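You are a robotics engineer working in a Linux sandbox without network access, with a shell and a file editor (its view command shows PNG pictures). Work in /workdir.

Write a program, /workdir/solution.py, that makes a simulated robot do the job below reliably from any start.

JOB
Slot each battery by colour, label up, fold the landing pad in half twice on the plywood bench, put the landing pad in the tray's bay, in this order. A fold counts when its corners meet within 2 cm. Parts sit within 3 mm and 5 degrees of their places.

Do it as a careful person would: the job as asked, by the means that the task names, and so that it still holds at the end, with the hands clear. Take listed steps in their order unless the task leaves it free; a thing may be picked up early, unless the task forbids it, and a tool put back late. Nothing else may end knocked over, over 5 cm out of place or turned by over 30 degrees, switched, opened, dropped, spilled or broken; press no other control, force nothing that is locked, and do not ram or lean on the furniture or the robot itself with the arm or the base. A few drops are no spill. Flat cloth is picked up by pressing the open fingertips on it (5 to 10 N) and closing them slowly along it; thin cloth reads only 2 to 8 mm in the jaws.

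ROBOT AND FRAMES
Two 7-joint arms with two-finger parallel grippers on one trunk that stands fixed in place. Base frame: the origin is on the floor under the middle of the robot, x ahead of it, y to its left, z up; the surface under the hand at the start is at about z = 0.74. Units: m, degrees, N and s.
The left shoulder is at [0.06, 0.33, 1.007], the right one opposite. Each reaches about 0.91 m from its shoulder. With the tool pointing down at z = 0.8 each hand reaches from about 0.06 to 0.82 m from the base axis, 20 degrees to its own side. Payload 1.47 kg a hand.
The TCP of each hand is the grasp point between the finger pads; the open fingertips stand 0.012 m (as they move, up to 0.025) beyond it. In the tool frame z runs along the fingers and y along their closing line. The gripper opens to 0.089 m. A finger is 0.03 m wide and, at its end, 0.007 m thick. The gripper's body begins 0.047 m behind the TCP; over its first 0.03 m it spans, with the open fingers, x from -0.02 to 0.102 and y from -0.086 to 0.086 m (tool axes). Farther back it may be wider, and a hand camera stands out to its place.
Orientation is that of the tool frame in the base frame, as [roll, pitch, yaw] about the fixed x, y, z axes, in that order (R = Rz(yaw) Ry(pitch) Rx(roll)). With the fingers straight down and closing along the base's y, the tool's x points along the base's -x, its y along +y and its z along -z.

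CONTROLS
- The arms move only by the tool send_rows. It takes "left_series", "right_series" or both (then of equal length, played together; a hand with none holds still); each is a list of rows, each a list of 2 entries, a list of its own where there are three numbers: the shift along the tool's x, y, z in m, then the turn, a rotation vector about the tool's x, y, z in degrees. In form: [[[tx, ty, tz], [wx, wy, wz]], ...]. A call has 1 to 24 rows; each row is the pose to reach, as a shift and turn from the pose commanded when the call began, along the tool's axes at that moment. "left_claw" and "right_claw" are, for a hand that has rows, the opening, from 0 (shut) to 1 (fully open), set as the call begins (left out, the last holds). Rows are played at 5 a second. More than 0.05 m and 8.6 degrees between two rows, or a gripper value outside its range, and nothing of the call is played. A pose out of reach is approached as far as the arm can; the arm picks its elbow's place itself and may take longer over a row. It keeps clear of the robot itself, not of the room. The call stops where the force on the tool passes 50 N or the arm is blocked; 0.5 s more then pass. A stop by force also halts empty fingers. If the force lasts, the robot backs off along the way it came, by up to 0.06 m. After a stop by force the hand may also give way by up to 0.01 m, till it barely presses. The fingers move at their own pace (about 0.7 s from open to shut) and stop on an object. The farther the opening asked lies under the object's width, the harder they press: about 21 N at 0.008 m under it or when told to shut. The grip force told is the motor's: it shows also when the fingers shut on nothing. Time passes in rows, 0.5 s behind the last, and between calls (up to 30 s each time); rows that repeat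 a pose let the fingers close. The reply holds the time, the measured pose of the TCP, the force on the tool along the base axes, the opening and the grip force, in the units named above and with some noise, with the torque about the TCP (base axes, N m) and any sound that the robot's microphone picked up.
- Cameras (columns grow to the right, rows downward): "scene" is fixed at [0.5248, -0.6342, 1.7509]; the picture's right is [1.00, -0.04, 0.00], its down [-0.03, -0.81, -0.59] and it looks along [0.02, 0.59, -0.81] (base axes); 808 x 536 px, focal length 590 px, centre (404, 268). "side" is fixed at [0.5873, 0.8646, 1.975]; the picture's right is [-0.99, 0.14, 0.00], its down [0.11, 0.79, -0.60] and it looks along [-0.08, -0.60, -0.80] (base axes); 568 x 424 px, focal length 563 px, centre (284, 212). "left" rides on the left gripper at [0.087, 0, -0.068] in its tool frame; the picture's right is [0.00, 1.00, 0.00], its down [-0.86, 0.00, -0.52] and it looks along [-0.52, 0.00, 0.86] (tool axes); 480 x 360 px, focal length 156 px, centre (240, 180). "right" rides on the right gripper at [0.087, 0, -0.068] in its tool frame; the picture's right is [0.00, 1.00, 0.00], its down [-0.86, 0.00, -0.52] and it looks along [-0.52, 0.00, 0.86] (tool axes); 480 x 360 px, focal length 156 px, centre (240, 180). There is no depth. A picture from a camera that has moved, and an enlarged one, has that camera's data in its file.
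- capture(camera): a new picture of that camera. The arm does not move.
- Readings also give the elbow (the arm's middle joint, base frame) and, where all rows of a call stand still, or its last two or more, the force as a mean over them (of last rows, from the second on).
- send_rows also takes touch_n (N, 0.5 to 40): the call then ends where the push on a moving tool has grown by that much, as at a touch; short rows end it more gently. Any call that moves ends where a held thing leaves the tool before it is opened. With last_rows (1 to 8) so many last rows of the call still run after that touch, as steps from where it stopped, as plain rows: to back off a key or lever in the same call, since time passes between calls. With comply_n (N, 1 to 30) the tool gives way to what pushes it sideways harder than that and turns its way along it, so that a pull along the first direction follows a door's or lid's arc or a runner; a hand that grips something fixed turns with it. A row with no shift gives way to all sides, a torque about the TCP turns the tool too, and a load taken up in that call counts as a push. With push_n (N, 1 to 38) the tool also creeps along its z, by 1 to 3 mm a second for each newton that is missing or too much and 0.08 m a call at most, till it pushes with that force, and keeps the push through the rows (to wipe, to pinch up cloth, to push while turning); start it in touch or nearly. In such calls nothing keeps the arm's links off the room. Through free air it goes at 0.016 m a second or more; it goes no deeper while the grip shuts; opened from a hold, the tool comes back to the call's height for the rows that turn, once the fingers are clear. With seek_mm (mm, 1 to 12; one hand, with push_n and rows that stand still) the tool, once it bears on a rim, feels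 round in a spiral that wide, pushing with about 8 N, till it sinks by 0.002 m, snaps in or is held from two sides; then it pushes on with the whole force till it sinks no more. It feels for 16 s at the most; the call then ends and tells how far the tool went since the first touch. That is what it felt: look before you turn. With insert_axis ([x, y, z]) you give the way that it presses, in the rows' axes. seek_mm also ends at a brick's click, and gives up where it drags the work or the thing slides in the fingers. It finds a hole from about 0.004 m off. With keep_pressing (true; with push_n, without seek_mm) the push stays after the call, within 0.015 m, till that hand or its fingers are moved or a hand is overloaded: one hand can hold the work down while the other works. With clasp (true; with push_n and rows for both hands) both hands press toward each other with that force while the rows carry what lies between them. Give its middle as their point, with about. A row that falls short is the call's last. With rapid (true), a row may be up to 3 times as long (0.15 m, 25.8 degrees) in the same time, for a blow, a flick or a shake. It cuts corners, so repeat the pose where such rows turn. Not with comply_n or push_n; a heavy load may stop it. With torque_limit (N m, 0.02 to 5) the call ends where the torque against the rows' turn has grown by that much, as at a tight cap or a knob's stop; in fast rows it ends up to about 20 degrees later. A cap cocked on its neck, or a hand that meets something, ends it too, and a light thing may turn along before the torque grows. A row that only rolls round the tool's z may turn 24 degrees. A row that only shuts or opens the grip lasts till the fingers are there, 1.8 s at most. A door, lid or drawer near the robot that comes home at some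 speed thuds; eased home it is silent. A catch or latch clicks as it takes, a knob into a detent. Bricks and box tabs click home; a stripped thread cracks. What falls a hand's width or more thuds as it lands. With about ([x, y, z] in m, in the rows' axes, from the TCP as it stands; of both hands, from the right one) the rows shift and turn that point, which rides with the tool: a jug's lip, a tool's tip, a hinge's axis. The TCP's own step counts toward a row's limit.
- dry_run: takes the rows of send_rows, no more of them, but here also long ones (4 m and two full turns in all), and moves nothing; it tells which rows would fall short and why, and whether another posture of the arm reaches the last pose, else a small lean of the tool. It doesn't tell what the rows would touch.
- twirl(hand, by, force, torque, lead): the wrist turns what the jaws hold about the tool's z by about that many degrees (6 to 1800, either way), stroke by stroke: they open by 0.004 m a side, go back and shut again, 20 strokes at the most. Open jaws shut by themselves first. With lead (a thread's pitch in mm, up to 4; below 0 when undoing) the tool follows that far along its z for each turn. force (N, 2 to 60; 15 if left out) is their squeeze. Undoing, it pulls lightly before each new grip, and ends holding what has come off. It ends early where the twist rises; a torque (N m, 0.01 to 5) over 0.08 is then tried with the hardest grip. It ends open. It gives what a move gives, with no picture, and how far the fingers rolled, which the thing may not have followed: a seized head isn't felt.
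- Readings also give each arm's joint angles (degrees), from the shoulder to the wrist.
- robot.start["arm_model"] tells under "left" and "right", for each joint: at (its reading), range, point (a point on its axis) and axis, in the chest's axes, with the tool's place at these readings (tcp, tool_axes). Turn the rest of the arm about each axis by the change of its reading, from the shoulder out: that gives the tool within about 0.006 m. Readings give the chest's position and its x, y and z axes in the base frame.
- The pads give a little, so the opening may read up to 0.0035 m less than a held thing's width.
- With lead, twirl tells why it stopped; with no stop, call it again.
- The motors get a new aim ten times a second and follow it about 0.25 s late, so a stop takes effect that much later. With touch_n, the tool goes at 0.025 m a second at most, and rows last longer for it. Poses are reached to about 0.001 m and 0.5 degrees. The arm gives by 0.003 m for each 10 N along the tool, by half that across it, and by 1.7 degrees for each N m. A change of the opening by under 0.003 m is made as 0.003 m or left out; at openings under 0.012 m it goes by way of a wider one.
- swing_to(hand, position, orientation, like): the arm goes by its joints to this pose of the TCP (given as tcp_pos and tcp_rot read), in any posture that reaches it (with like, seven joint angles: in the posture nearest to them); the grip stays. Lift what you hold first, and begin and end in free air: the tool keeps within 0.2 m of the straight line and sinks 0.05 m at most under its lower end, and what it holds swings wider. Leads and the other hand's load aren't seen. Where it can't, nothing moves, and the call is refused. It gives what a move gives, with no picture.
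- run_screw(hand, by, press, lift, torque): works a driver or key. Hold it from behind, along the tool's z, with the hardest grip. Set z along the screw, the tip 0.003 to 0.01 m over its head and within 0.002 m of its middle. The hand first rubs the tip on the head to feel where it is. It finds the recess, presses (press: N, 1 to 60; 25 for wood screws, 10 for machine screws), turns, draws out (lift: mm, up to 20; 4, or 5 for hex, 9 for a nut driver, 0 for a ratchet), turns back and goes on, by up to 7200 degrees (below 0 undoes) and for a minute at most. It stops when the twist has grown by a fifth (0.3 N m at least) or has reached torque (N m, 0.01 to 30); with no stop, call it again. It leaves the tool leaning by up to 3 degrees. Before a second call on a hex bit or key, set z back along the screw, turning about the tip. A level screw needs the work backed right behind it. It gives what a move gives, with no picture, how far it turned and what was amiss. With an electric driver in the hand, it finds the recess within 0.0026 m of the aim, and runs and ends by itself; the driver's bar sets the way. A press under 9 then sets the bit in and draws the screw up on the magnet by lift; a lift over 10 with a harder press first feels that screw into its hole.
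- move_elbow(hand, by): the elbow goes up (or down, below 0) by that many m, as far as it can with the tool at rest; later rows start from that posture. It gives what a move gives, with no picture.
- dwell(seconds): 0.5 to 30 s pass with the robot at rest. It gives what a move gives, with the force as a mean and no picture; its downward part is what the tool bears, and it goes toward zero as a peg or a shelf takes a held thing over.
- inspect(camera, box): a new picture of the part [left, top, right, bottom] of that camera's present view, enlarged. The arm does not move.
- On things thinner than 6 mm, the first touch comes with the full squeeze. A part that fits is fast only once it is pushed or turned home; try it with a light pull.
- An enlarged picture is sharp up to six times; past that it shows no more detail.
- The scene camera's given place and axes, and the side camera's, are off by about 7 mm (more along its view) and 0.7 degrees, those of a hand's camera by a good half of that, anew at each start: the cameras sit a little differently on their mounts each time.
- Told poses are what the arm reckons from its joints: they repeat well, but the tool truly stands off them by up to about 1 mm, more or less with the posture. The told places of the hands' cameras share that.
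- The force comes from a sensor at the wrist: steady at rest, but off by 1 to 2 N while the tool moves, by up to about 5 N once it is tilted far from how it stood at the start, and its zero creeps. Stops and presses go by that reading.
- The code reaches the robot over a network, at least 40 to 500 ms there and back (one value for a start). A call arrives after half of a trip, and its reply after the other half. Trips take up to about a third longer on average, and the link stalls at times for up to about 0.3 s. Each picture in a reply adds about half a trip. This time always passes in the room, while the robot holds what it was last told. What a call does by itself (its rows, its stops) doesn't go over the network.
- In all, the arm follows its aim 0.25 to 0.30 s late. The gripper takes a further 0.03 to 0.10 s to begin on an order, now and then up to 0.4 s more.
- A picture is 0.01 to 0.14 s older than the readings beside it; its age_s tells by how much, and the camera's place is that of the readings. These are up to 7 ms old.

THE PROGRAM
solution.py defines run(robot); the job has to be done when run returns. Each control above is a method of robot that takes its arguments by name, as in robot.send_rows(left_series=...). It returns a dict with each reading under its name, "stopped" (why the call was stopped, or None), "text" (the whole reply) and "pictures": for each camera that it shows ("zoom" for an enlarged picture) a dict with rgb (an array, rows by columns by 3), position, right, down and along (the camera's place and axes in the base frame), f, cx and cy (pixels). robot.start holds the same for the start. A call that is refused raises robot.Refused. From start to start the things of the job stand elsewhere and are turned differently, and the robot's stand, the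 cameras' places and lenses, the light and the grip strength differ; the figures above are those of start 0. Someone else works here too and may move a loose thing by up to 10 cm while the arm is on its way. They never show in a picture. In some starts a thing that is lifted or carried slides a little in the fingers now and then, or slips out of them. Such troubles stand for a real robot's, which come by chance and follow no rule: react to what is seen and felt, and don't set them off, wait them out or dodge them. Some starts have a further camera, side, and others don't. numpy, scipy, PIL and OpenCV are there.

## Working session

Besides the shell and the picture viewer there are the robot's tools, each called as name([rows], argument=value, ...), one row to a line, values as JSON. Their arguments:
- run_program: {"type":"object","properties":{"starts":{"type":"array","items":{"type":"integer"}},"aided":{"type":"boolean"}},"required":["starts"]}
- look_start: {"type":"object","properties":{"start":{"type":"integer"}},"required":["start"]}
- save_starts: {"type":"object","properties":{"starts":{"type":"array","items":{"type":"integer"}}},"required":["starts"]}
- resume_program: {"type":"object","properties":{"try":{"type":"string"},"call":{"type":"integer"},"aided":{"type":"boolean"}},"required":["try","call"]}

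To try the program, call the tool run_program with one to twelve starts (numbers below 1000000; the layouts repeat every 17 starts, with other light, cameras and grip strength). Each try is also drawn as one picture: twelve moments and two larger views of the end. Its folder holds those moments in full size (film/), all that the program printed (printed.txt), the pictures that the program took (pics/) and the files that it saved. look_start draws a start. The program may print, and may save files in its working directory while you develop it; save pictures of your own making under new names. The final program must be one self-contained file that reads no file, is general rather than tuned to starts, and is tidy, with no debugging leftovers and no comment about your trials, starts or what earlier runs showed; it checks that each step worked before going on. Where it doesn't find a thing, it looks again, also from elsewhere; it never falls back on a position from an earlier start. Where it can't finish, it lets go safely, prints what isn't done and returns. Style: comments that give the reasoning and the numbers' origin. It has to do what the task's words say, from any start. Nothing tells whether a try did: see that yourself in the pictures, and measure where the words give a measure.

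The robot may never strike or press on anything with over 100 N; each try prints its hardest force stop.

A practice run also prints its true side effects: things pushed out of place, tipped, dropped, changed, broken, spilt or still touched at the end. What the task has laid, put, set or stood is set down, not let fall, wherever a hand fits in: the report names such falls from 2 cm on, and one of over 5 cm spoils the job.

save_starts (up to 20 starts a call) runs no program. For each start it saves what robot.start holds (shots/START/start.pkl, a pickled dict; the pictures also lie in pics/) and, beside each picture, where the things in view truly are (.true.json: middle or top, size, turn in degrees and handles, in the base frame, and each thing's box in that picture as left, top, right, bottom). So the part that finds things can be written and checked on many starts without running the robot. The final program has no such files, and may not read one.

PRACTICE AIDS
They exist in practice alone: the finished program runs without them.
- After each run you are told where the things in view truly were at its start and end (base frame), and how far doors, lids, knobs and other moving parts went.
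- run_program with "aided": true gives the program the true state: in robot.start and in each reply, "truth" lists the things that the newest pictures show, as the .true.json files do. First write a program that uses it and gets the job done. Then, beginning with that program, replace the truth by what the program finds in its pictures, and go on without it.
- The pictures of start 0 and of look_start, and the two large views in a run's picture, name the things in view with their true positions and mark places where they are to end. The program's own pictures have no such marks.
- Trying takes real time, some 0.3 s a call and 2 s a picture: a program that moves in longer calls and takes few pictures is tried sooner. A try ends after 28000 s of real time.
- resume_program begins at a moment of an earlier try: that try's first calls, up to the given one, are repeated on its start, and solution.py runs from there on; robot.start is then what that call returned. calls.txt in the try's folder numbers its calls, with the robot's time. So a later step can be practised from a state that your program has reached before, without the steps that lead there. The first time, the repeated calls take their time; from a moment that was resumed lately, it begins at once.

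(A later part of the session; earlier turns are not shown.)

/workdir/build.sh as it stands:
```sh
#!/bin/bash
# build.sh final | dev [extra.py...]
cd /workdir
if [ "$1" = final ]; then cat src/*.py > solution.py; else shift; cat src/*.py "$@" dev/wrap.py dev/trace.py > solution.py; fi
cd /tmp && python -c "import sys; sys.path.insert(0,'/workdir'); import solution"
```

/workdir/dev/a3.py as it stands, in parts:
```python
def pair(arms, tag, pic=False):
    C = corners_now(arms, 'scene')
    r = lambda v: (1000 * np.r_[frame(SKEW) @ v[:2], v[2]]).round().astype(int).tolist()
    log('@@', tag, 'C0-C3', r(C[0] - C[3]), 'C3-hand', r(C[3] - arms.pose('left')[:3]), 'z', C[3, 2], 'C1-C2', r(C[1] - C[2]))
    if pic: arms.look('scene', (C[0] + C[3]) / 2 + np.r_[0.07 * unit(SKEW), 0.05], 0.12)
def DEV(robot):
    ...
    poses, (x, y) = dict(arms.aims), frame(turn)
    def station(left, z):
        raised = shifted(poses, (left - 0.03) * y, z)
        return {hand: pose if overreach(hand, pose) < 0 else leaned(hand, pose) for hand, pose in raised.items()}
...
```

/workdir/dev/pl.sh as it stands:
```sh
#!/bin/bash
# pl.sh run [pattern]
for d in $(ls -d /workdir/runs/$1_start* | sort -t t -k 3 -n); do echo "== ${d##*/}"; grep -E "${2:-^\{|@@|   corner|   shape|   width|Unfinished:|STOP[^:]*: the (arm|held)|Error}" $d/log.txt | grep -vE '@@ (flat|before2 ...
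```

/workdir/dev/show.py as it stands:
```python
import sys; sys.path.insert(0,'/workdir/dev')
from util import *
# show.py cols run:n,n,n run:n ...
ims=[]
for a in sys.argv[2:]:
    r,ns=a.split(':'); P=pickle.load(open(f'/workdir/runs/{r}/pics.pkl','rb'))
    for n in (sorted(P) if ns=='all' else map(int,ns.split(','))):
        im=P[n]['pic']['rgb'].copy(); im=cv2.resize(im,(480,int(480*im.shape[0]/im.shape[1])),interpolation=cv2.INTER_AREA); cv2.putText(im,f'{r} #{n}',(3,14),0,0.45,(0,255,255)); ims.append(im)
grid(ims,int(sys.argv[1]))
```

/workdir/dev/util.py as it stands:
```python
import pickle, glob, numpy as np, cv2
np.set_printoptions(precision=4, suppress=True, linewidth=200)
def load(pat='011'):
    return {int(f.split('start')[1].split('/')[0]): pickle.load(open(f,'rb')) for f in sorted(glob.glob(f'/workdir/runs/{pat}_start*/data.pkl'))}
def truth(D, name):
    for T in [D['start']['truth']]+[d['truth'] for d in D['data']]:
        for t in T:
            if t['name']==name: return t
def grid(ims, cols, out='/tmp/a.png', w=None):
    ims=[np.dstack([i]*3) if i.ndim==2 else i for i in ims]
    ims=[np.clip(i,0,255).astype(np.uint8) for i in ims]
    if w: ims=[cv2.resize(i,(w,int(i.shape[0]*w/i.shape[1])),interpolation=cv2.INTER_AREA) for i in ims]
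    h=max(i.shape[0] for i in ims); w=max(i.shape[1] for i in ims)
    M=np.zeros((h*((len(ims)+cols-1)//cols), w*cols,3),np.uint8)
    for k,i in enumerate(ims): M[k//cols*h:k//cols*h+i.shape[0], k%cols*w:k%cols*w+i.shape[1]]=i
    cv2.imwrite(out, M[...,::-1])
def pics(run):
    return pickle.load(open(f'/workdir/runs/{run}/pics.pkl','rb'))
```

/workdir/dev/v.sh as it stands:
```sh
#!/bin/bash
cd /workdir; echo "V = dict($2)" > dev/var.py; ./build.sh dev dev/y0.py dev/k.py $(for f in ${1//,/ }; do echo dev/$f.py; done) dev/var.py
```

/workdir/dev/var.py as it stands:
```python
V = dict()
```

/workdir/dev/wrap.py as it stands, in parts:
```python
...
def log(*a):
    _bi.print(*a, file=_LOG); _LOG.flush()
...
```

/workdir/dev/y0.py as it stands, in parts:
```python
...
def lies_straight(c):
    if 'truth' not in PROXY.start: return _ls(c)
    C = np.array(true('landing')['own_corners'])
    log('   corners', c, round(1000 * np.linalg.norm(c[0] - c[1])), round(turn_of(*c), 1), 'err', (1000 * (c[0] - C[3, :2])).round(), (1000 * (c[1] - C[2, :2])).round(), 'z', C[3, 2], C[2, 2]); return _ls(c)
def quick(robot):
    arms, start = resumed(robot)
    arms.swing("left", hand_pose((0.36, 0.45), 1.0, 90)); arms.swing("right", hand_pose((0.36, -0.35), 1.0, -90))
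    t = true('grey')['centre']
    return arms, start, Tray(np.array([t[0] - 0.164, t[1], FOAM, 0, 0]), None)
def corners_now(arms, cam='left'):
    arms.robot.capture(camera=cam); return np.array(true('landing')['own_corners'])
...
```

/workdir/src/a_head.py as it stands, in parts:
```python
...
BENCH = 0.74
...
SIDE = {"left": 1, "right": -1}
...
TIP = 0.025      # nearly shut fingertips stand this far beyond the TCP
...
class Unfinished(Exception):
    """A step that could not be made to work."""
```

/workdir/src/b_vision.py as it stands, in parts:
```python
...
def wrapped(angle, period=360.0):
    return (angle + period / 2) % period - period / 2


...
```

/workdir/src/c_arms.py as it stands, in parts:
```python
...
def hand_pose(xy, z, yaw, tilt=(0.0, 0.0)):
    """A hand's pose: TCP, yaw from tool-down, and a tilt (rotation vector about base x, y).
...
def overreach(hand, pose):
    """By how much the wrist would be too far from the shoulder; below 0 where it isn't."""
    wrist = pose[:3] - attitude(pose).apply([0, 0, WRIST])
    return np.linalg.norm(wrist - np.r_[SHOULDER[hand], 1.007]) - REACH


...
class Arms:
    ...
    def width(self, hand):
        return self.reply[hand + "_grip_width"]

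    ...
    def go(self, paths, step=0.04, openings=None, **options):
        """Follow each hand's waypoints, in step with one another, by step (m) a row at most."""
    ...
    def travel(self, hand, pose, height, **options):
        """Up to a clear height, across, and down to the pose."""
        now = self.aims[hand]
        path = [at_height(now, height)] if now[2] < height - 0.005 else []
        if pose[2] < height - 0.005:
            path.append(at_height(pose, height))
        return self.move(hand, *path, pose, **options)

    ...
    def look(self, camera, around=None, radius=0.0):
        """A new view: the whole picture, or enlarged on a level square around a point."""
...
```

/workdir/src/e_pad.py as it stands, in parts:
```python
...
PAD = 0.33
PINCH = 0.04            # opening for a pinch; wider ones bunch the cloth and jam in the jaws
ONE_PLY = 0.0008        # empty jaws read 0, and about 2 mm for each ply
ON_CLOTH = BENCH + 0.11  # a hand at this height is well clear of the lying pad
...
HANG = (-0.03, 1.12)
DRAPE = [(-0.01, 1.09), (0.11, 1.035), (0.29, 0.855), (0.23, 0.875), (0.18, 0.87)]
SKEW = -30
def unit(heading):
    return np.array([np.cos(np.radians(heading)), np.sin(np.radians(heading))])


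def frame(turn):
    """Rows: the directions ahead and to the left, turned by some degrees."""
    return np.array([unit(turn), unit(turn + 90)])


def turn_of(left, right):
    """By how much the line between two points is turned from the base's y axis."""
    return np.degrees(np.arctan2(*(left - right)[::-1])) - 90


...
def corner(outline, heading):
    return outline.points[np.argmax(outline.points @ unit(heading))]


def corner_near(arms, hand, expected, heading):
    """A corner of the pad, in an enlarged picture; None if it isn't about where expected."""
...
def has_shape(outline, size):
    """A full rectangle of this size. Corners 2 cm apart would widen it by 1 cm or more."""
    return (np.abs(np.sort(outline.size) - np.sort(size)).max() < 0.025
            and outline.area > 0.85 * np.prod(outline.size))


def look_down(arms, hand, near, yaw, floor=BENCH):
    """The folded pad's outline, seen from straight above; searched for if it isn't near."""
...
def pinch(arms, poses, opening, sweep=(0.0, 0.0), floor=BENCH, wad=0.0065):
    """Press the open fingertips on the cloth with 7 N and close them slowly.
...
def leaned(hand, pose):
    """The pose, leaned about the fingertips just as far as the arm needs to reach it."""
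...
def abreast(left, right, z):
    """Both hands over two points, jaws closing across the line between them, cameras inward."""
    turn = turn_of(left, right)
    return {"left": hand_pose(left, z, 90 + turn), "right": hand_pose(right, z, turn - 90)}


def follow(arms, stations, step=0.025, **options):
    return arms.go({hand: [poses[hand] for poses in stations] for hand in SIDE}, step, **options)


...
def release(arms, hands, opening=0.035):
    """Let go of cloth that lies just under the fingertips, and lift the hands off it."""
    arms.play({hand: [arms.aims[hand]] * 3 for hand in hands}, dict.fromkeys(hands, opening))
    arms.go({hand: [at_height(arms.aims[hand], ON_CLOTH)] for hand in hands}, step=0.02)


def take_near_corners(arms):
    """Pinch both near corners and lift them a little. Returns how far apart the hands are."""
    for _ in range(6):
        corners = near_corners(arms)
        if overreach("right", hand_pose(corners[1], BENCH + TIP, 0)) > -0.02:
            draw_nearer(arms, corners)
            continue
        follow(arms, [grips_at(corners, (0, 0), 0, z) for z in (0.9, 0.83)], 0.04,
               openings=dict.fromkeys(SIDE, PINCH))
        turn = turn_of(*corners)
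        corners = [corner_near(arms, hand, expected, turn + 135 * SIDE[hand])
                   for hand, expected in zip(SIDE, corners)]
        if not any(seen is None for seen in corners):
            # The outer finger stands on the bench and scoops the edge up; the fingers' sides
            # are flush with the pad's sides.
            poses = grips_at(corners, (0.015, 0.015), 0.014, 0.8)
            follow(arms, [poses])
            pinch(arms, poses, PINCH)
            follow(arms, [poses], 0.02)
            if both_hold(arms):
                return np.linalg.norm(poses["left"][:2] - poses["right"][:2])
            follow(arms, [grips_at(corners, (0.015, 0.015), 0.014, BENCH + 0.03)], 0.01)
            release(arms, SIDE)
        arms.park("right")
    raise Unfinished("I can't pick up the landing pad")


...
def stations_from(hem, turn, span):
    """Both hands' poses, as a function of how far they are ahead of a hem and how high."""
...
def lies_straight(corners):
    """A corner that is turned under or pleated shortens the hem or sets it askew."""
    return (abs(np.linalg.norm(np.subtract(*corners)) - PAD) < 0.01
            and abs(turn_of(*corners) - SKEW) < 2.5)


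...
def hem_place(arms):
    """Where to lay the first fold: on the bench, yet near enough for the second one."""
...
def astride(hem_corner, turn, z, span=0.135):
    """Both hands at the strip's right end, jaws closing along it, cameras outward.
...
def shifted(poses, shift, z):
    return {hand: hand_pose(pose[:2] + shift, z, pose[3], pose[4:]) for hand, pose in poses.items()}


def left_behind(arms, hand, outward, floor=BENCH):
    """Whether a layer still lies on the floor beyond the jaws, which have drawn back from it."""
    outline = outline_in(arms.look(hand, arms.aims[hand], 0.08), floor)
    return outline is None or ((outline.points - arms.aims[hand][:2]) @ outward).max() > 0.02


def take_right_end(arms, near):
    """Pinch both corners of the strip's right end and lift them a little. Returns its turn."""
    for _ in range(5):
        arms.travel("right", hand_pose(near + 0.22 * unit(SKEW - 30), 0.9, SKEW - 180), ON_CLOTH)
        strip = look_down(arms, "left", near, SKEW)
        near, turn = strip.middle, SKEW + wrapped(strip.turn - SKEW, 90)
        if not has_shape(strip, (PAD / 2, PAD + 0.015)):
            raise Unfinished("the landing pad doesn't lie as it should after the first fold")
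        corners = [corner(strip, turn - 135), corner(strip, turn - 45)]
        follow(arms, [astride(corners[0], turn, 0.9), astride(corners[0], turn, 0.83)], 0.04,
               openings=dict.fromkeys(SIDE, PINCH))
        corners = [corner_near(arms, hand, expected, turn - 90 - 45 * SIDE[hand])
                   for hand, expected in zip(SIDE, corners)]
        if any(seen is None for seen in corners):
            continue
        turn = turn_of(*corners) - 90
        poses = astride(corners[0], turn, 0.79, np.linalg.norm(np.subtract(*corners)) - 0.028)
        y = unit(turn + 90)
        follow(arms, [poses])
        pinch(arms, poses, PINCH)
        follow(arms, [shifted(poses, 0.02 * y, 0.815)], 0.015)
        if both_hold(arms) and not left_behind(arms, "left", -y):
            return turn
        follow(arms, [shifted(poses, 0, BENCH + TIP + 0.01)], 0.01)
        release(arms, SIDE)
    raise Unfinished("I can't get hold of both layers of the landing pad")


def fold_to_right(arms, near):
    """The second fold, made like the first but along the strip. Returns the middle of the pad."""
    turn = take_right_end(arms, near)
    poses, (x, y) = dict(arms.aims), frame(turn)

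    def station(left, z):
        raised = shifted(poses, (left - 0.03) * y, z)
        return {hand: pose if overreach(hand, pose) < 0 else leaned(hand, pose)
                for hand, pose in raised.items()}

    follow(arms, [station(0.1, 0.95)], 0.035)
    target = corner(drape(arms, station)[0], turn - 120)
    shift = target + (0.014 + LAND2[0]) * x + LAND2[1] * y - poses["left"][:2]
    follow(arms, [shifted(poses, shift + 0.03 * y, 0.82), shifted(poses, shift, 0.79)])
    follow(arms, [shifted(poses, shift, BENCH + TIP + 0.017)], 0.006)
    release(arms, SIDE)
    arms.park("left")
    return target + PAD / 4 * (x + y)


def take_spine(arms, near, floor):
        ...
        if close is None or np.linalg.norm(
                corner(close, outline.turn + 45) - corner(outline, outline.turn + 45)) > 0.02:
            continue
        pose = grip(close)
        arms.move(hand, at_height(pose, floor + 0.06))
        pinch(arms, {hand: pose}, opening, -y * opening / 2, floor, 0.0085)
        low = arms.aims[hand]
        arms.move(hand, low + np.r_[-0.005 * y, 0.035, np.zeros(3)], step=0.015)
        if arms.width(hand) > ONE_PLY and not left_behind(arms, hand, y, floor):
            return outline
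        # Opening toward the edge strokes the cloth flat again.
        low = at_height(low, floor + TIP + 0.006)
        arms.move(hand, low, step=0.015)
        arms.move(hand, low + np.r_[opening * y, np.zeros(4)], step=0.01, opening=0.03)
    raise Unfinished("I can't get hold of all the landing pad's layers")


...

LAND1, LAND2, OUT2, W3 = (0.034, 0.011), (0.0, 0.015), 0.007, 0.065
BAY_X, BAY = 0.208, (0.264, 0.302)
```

View /tmp/a.png

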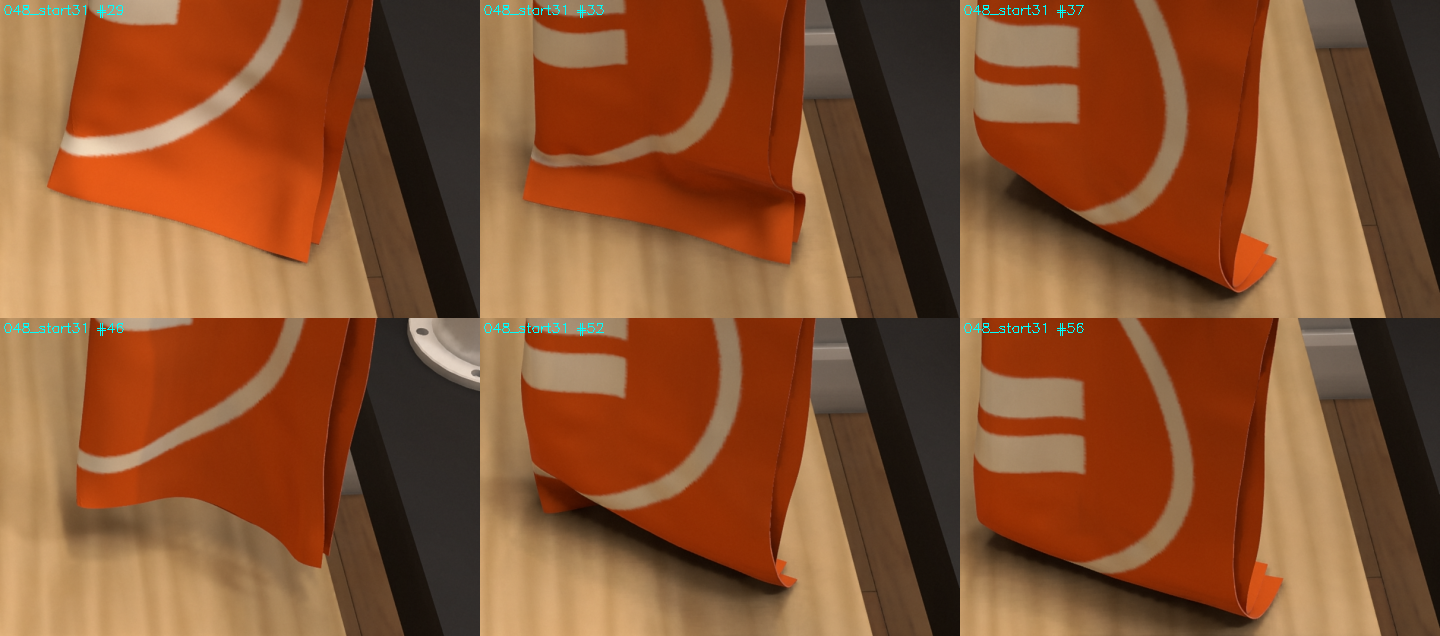

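```bash
cd /workdir && python - <<'E'
s=open('dev/a3.py').read()
s=s[:s.index("    def station(left, z):")]+'''    def station(left, z, ahead=0):
        raised = shifted(poses, (left - 0.03) * y + ahead * x, z)
        return {hand: pose if overreach(hand, pose) < 0 else leaned(hand, pose) for hand, pose in raised.items()}
    for name, (step, path) in PATHS.items():
        follow(arms, [station(0.1, 0.95), station(-0.03, 1.12, path[0][2])], 0.035); arms.robot.dwell(seconds=1)
        pair(arms, name + ' hang')
        follow(arms, [station(*p) for p in path] + [station(0.23, 0.875), station(0.18, 0.87)], step)
        pair(arms, name)
PATHS = dict(std=(0.025, [(-0.01, 1.09, 0), (0.11, 1.035, 0), (0.29, 0.855, 0)]),
   minus=(0.025, [(-0.01, 1.09, 0.06), (0.11, 1.035, 0), (0.29, 0.855, 0)]),
   plus=(0.025, [(-0.01, 1.09, -0.04), (0.11, 1.035, 0.02), (0.29, 0.855, 0)]),
   fast=(0.048, [(-0.01, 1.09, 0), (0.11, 1.035, 0), (0.29, 0.855, 0)]),
   slow=(0.01, [(-0.01, 1.09, 0), (0.11, 1.035, 0), (0.29, 0.855, 0)]),
   steep=(0.025, [(-0.01, 1.09, 0), (0.05, 1.04, 0), (0.29, 0.855, 0)]),
   late=(0.025, [(-0.01, 1.09, 0.05), (0.11, 1.035, 0.06), (0.29, 0.855, 0)]))
'''
open('dev/a3.py','w').write(s)
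E
dev/v.sh a3 ""
```

```text
(no output)
```

resume_program(try="042_start31", call=32, aided=true)

```text
start 31: the program ran to its end; ended at 163 s after 65 calls; force stops 0; side effects: landing pad is still touched; picture: runs/049_start31/film.png
truly, at the start (base frame, m): green flight pack middle [0.667, -0.139, 0.756], turned -65.0 degrees; pink flight pack middle [0.577, -0.002, 0.756], turned -84.0 degrees; white flight pack middle [0.567, -0.124, 0.756], turned -118.0 degrees; blue flight pack middle [0.652, -0.018, 0.756], turned -95.0 degrees; landing pad middle [0.6, 0.225, 0.741], its own corners [[0.468, 0.414, 0.741], [0.416, 0.091, 0.741], [0.743, 0.043, 0.741], [0.661, 0.239, 0.741]], 88% lying open; plywood bench top [0.625, -0.275, 0.74], turned -90.0 degrees; tray's bay top [0.714, -0.4, 0.744], turned -90.0 degrees; grey field tray middle [0.67, -0.4, 0.758], turned -90.0 degrees
truly, at the end (base frame, m): green flight pack middle [0.667, -0.139, 0.756], turned -65.0 degrees; pink flight pack middle [0.577, -0.002, 0.756], turned -84.0 degrees; white flight pack middle [0.567, -0.124, 0.756], turned -118.0 degrees; blue flight pack middle [0.652, -0.018, 0.756], turned -95.0 degrees; landing pad middle [0.428, 0.036, 0.772], its own corners [[0.313, -0.056, 0.747], [0.355, 0.103, 0.846], [0.353, 0.105, 0.844], [0.325, -0.073, 0.742]], 31% lying open; plywood bench top [0.625, -0.275, 0.74], turned -90.0 degrees; tray's bay top [0.714, -0.4, 0.744], turned -90.0 degrees
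```

```bash
cd /workdir && W=130 dev/pl.sh 049
```

```text
== 049_start31
   shape [0.4089 0.0491] [0.1716 0.3435] -32.9 0.974 True
   width 0.0044 0.0036
   width left_behind False 0.0044
@@ take_right_end C1-C2 [3,-1,2] C0-C3 [6,2,0] C3-C2 [12,290,-45] C2 [270,-19,786] pairs 3 6 open 0.45
@@ std hang C0-C3 [8,5,2] C3-hand [-16,-5,-341] z 0.777 C1-C2 [3,-1,3]
@@ std C0-C3 [-3,4,0] C3-hand [-18,-163,-126] z 0.741 C1-C2 [3,-1,2]
@@ minus hang C0-C3 [3,13,3] C3-hand [-16,3,-341] z 0.778 C1-C2 [2,0,2]
@@ minus C0-C3 [-1,4,0] C3-hand [-8,-153,-127] z 0.741 C1-C2 [3,-1,2]
@@ plus hang C0-C3 [4,16,2] C3-hand [-16,-3,-340] z 0.779 C1-C2 [2,0,3]
@@ plus C0-C3 [-13,10,4] C3-hand [-13,-158,-127] z 0.742 C1-C2 [2,0,3]
@@ fast hang C0-C3 [-2,16,3] C3-hand [-15,-7,-341] z 0.779 C1-C2 [3,-1,2]
@@ fast C0-C3 [-12,7,3] C3-hand [-14,-159,-127] z 0.742 C1-C2 [2,0,2]
@@ slow hang C0-C3 [0,21,2] C3-hand [-14,-9,-340] z 0.78 C1-C2 [3,-1,2]
@@ slow C0-C3 [-15,11,5] C3-hand [-11,-156,-127] z 0.742 C1-C2 [3,-1,2]
@@ steep hang C0-C3 [-2,21,2] C3-hand [-13,-11,-340] z 0.78 C1-C2 [3,-1,2]
@@ steep C0-C3 [-17,11,5] C3-hand [-12,-164,-128] z 0.742 C1-C2 [3,-1,3]
@@ late hang C0-C3 [-3,12,3] C3-hand [-17,-6,-341] z 0.781 C1-C2 [3,-1,3]
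@@ late C0-C3 [-19,9,5] C3-hand [51,-167,-128] z 0.742 C1-C2 [3,-1,2]
```

```bash
cd /workdir && python - <<'E'
s=open('src/e_pad.py').read()
s=s.replace('''jaws closing across the line between them, cameras inward."""
    turn = turn_of(left, right)
    return {"left": hand_pose(left, z, 90 + turn),''','''jaws closing across the line between them, cameras leftward."""
    turn = turn_of(left, right)
    return {"left": hand_pose(left, z, 270 + turn),''')
s=s.replace("(0.015, 0.015), 0.014,","(0.015, 0.015), IN1,")
s=s.replace("LAND1, LAND2, OUT2, W3 = (0.034, 0.011)","IN1 = 0.06\nLAND1, LAND2, OUT2, W3 = (0.025, 0.016)")
open('src/e_pad.py','w').write(s)
E
cat > dev/a4.py <<'E'
def shot(arms, tag):
    C = corners_now(arms, 'scene')
    log('@@', tag, *[(c * 1000).round().astype(int).tolist() for c in C[2:]])
    low = C[2:].mean(axis=0)
    arms.look('scene', low + (0, 0, 0.05), 0.2)
def DEV(robot):
    globals().update(V)
    arms, start, tray = quick(robot)
    hem = hem_place(arms)
    span = take_near_corners(arms)
    shot(arms, 'taken')
    station = stations_from(hem, SKEW, span)
    a, b = dict(arms.aims), station(*HANG)
    for t in (0.35, 0.6, 0.8, 1):
        follow(arms, [{h: a[h] + t * (b[h] - a[h]) for h in SIDE}], 0.035); shot(arms, f'lift {t}')
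    for place in [DRAPE[0], (0.05, 1.0625), DRAPE[1], (0.2, 0.945), DRAPE[2]]:
        follow(arms, [station(*place)]); shot(arms, f'drape {place}')
E
dev/v.sh a4 ""
```

```text
(no output)
```

run_program(starts=[22,21], aided=true)

```text
start 22: the program ran to its end; ended at 68 s after 60 calls; force stops 0; side effects: landing pad is still touched; picture: runs/050_start22/film.png
truly, at the start (base frame, m): green flight pack middle [0.632, -0.166, 0.756], turned -82.0 degrees; pink flight pack middle [0.542, -0.04, 0.756], turned -106.0 degrees; white flight pack middle [0.557, -0.144, 0.756], turned -87.0 degrees; blue flight pack middle [0.64, -0.029, 0.756], turned -72.0 degrees; landing pad middle [0.617, 0.171, 0.741], its own corners [[0.452, 0.332, 0.741], [0.462, 0.005, 0.741], [0.792, 0.02, 0.741], [0.674, 0.196, 0.741]], 89% lying open; plywood bench top [0.625, -0.275, 0.74], turned -90.0 degrees; tray's bay top [0.714, -0.4, 0.744], turned -90.0 degrees; grey field tray middle [0.67, -0.4, 0.758], turned -90.0 degrees
truly, at the end (base frame, m): green flight pack middle [0.632, -0.166, 0.756], turned -82.0 degrees; pink flight pack middle [0.542, -0.04, 0.756], turned -106.0 degrees; white flight pack middle [0.557, -0.144, 0.756], turned -87.0 degrees; blue flight pack middle [0.64, -0.029, 0.756], turned -72.0 degrees; landing pad middle [0.502, 0.004, 0.764], its own corners [[0.658, 0.101, 0.839], [0.502, -0.164, 0.816], [0.286, -0.059, 0.741], [0.463, 0.223, 0.741]], 76% lying open; plywood bench top [0.625, -0.275, 0.74], turned -90.0 degrees; tray's bay top [0.714, -0.4, 0.744], turned -90.0 degrees; grey field tray middle [0.67, -0.4, 0.758], turned -90.0 degrees; grey wire reel middle [0.999, 0.115, 1.117], turned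 90.0 degrees

start 21: the program ran to its end; ended at 44 s after 60 calls; force stops 0; side effects: landing pad is still touched; picture: runs/050_start21/film.png
truly, at the start (base frame, m): green flight pack middle [0.646, -0.225, 0.756], turned -112.0 degrees; pink flight pack middle [0.568, -0.121, 0.756], turned -112.0 degrees; white flight pack middle [0.572, -0.218, 0.756], turned -120.0 degrees; blue flight pack middle [0.651, -0.054, 0.756], turned -75.0 degrees; landing pad middle [0.671, 0.148, 0.741], its own corners [[0.517, 0.318, 0.741], [0.507, -0.009, 0.741], [0.837, -0.014, 0.741], [0.73, 0.169, 0.741]], 88% lying open; plywood bench top [0.625, -0.325, 0.74], turned -90.0 degrees; tray's bay top [0.714, -0.45, 0.744], turned -90.0 degrees; grey field tray middle [0.67, -0.45, 0.758], turned -90.0 degrees
truly, at the end (base frame, m): green flight pack middle [0.646, -0.225, 0.756], turned -112.0 degrees; pink flight pack middle [0.568, -0.121, 0.756], turned -112.0 degrees; white flight pack middle [0.572, -0.218, 0.756], turned -120.0 degrees; blue flight pack middle [0.651, -0.054, 0.756], turned -75.0 degrees; landing pad middle [0.5, 0.001, 0.762], its own corners [[0.656, 0.102, 0.839], [0.525, -0.141, 0.779], [0.286, -0.069, 0.741], [0.453, 0.221, 0.741]], 78% lying open; plywood bench top [0.625, -0.325, 0.74], turned -90.0 degrees; tray's bay top [0.714, -0.45, 0.744], turned -90.0 degrees; grey field tray middle [0.67, -0.45, 0.758], turned -90.0 degrees; grey wire reel middle [0.999, 0.065, 1.117], turned 90.0 degrees
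```

```bash
cd /workdir && W=130 dev/pl.sh 050; python dev/show.py 5 $(for s in 22 21; do echo 050_start$s:$(grep inspect runs/050_start$s/log.txt | grep shot | sed -E 's/#([0-9]+).*/\1/' | paste -sd,); done) && python -c "
import cv2; i=cv2.imread('/tmp/a.png'); cv2.imwrite('/tmp/a.png',cv2.resize(i,None,fx=0.75,fy=0.75,interpolation=cv2.INTER_AREA))"
```

```text
== 050_start21
@@ hem [0.3405 0.1   ]
   width 0.0039 0.0047
@@ taken [823,-18,741] [716,164,741]
@@ lift 0.35 [677,-18,741] [555,152,741]
@@ lift 0.6 [483,-60,741] [430,137,765]
@@ lift 0.8 [328,-37,741] [445,209,741]
@@ lift 1 [221,5,776] [375,252,786]
@@ drape (-0.01,1.09) [270,-31,746] [426,211,755]
@@ drape (0.05,1.0625) [280,-51,741] [456,210,741]
@@ drape (0.11,1.035) [295,-72,741] [459,216,741]
@@ drape (0.2,0.945) [289,-71,741] [459,216,741]
@@ drape (0.29,0.855) [286,-69,741] [453,221,741]
== 050_start22
@@ hem [0.3405 0.1   ]
   width 0.0029 0.004
@@ taken [777,17,741] [660,193,741]
@@ lift 0.35 [648,5,740] [520,169,741]
@@ lift 0.6 [490,-34,742] [401,148,767]
@@ lift 0.8 [295,-28,741] [420,258,741]
@@ lift 1 [238,-10,779] [376,252,787]
@@ drape (-0.01,1.09) [240,-12,750] [383,239,756]
@@ drape (0.05,1.0625) [259,-29,741] [451,222,741]
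@@ drape (0.11,1.035) [286,-57,741] [465,220,741]
@@ drape (0.2,0.945) [286,-59,741] [465,222,741]
@@ drape (0.29,0.855) [286,-59,741] [463,223,741]
```

View /tmp/a.png

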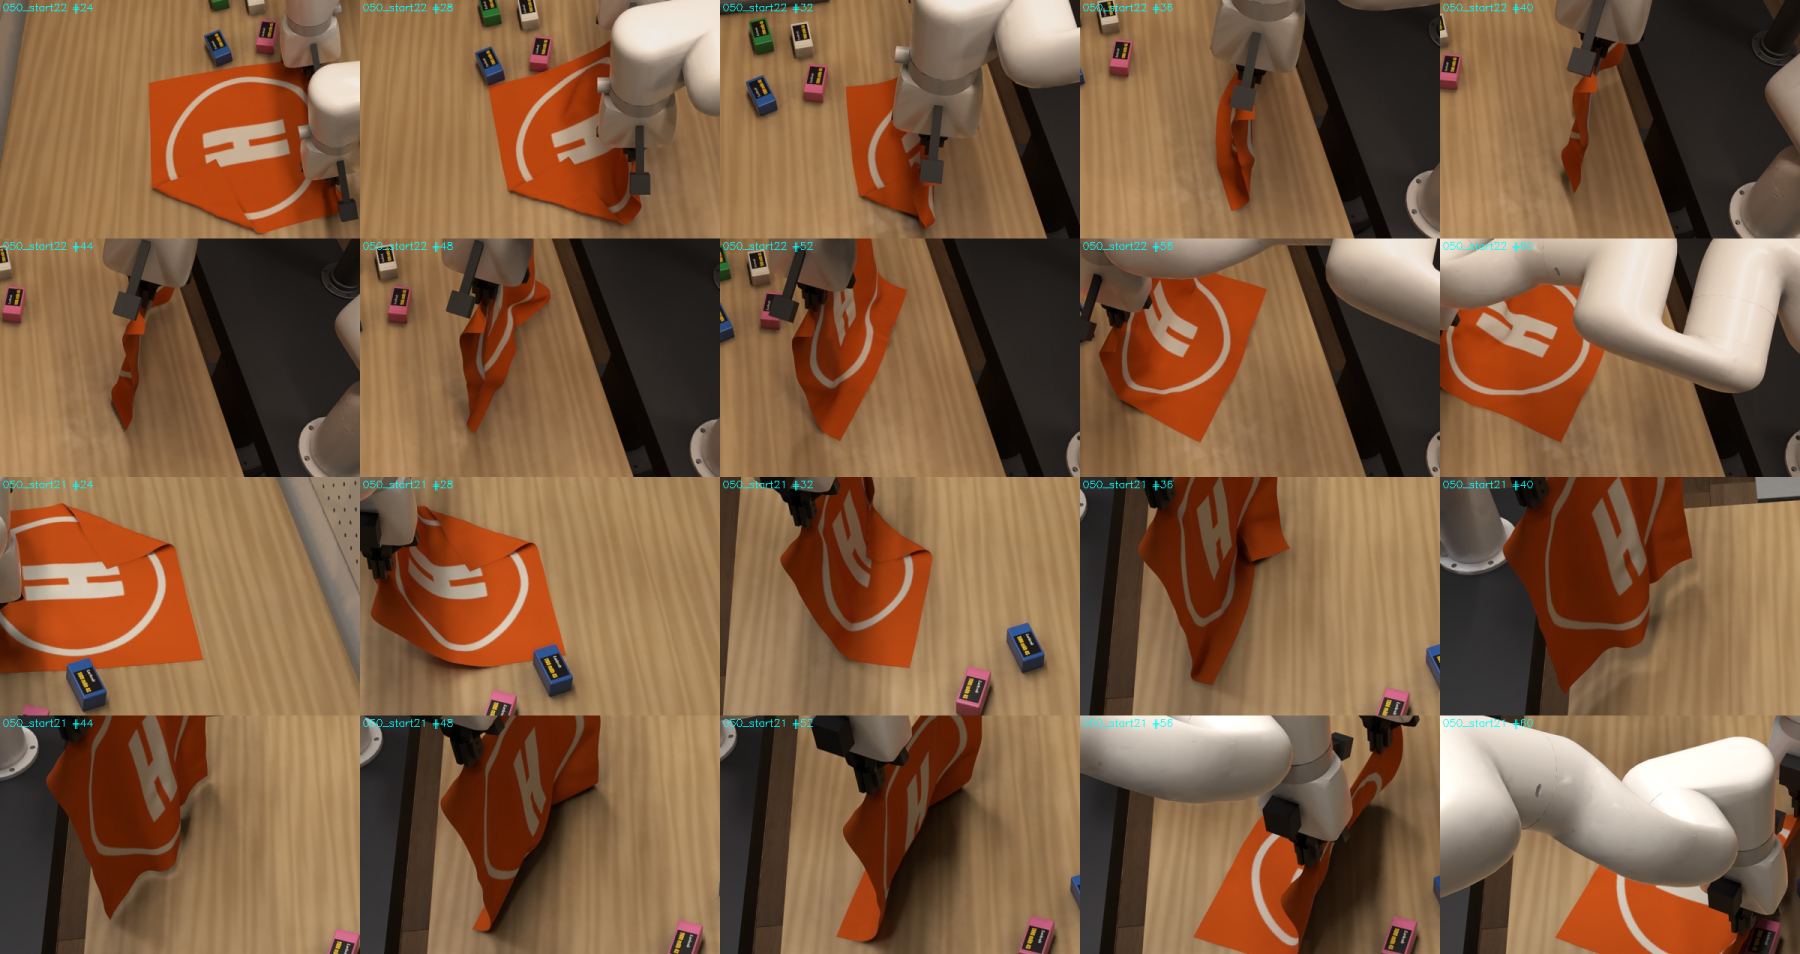

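```bash
cd /workdir && python dev/show.py 4 $(for s in 18 31; do echo 042_start$s:$(grep inspect runs/042_start$s/log.txt | grep 'left_behind.*take_spine' | head -2 | sed -E 's/#([0-9]+).*/\1/' | paste -sd,); done) && python -c "
import cv2; i=cv2.imread('/tmp/a.png'); cv2.imwrite('/tmp/a.png',cv2.resize(i,None,fx=0.75,fy=0.75,interpolation=cv2.INTER_AREA))"
```

```text
(no output)
```

View /tmp/a.png

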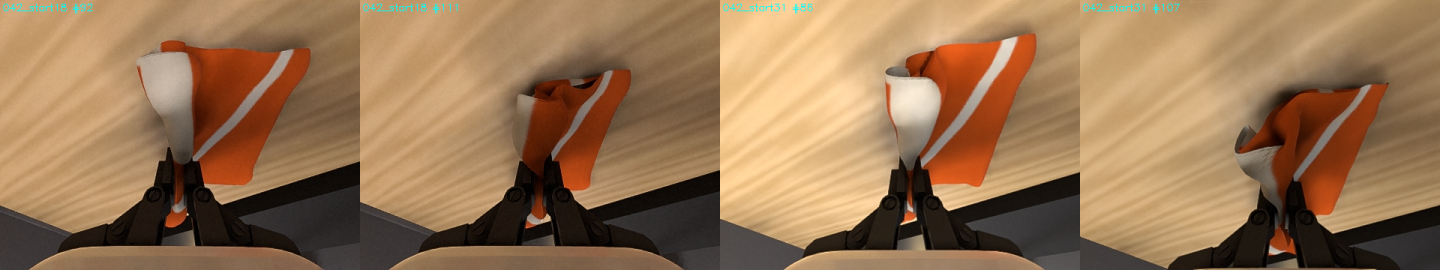

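```bash
cd /workdir && python - <<'E'
s=open('src/e_pad.py').read()
a=s.index("def take_right_end"); b=s.index("def fold_to_right")
s=s[:a]+'''def take_right_end(arms, near):
    """Pinch both corners of the strip's right end and lift them a little. Returns its turn."""
    for _ in range(4):
        arms.travel("right", hand_pose(near + 0.22 * unit(SKEW - 30), 0.9, SKEW - 180), ON_CLOTH)
        strip = look_down(arms, "left", near, SKEW)
        near, turn = strip.middle, SKEW + wrapped(strip.turn - SKEW, 90)
        if not has_shape(strip, (PAD / 2, PAD + 0.015)):
            raise Unfinished("the landing pad doesn't lie as it should after the first fold")
        corners = [corner(strip, turn - 135), corner(strip, turn - 45)]
        follow(arms, [astride(corners[0], turn, 0.9), astride(corners[0], turn, 0.83)], 0.04,
               openings=dict.fromkeys(SIDE, PINCH))
        corners = [corner_near(arms, hand, expected, turn - 90 - 45 * SIDE[hand])
                   for hand, expected in zip(SIDE, corners)]
        if not any(seen is None for seen in corners):
            break
    else:
        raise Unfinished("I can't make out the folded landing pad's corners")
    turn = turn_of(*corners) - 90
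    x, y = frame(turn)
    poses = astride(corners[0], turn, 0.79, max(np.linalg.norm(np.subtract(*corners)) - 0.028, 0.13))
    empty = dict(poses)
    for _ in range(5):
        arms.go({hand: [pose] for hand, pose in empty.items()})
        pinch(arms, empty, PINCH)
        follow(arms, [shifted(poses, 0.02 * y, 0.815)], 0.015)
        missed = [hand for hand in SIDE if arms.width(hand) < ONE_PLY
                  or hand == "left" and left_behind(arms, hand, -y)]
        if not missed:
            return turn
        follow(arms, [shifted(poses, 0, BENCH + TIP + 0.008)], 0.01)
        release(arms, missed, PINCH)
        empty = {}
        for hand in missed:
            expected = poses[hand][:2] - 0.015 * (y + SIDE[hand] * x)
            seen = corner_near(arms, hand, expected, turn - 90 - 45 * SIDE[hand])
            poses[hand][:2] += 0 if seen is None else (seen - expected) @ y * y
            empty[hand] = poses[hand]
    raise Unfinished("I can't get hold of both layers of the landing pad")


'''+s[b:]
s=s.replace('''        raised = shifted(poses, (left - 0.03) * y, z)
''','''        raised = shifted(poses, (left - 0.03) * y + np.interp(left, (-0.01, 0.11), (SWAY, 0)) * x, z)
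''')
s=s.replace("if arms.width(hand) > ONE_PLY and not left_behind(arms, hand, y, floor):","if arms.width(hand) > ONE_PLY:")
s=s.replace("IN1 = 0.06","IN1, SWAY = 0.05, 0.06").replace("(0.0, 0.015), 0.007","(-0.004, 0.023), 0.007").replace("SKEW) < 2.5","SKEW) < 3.5")
open('src/e_pad.py','w').write(s)
s=open('dev/y0.py').read()
s=s.replace("log('   corners', c, ","log('   corners', ")
open('dev/y0.py','w').write(s)
E
cat > dev/ps.sh <<'E'
#!/bin/bash
# compact pad summary
W=400 /workdir/dev/pl.sh $1 '@@ (fold|take_r|drape C1-C2 \[-?[0-9]{1,2},|before_pat|pat|stow|draw|bay)|   width|   corners|Unfinished:|STOP[^:]*: the (arm|held)|Error' | sed -E 's/ C3-C2 \[[^]]*\]//; s/ C2 \[[^]]*\]//; s/ open [0-9.]+//; s/@@ //; s/fold_toward_robot/F1/; s/take_right_end/T/; s/fold_to_right/F2/; s/   width left_behind False [0-9.]+//; s/   width/w/; s/0\.00/./g; s/C1-C2/R/; s/C0-C3/L/; s/ pairs.*//; s/   corners ([0-9]+ [-0-9.]+).*/hem \1/' | cut -c1-150 | awk '/^==/{printf "\n%s ",$2; next} NF{printf "| %s ", $0}'; echo
E
chmod +x dev/ps.sh; dev/v.sh z1 ""
```

```text
(no output)
```

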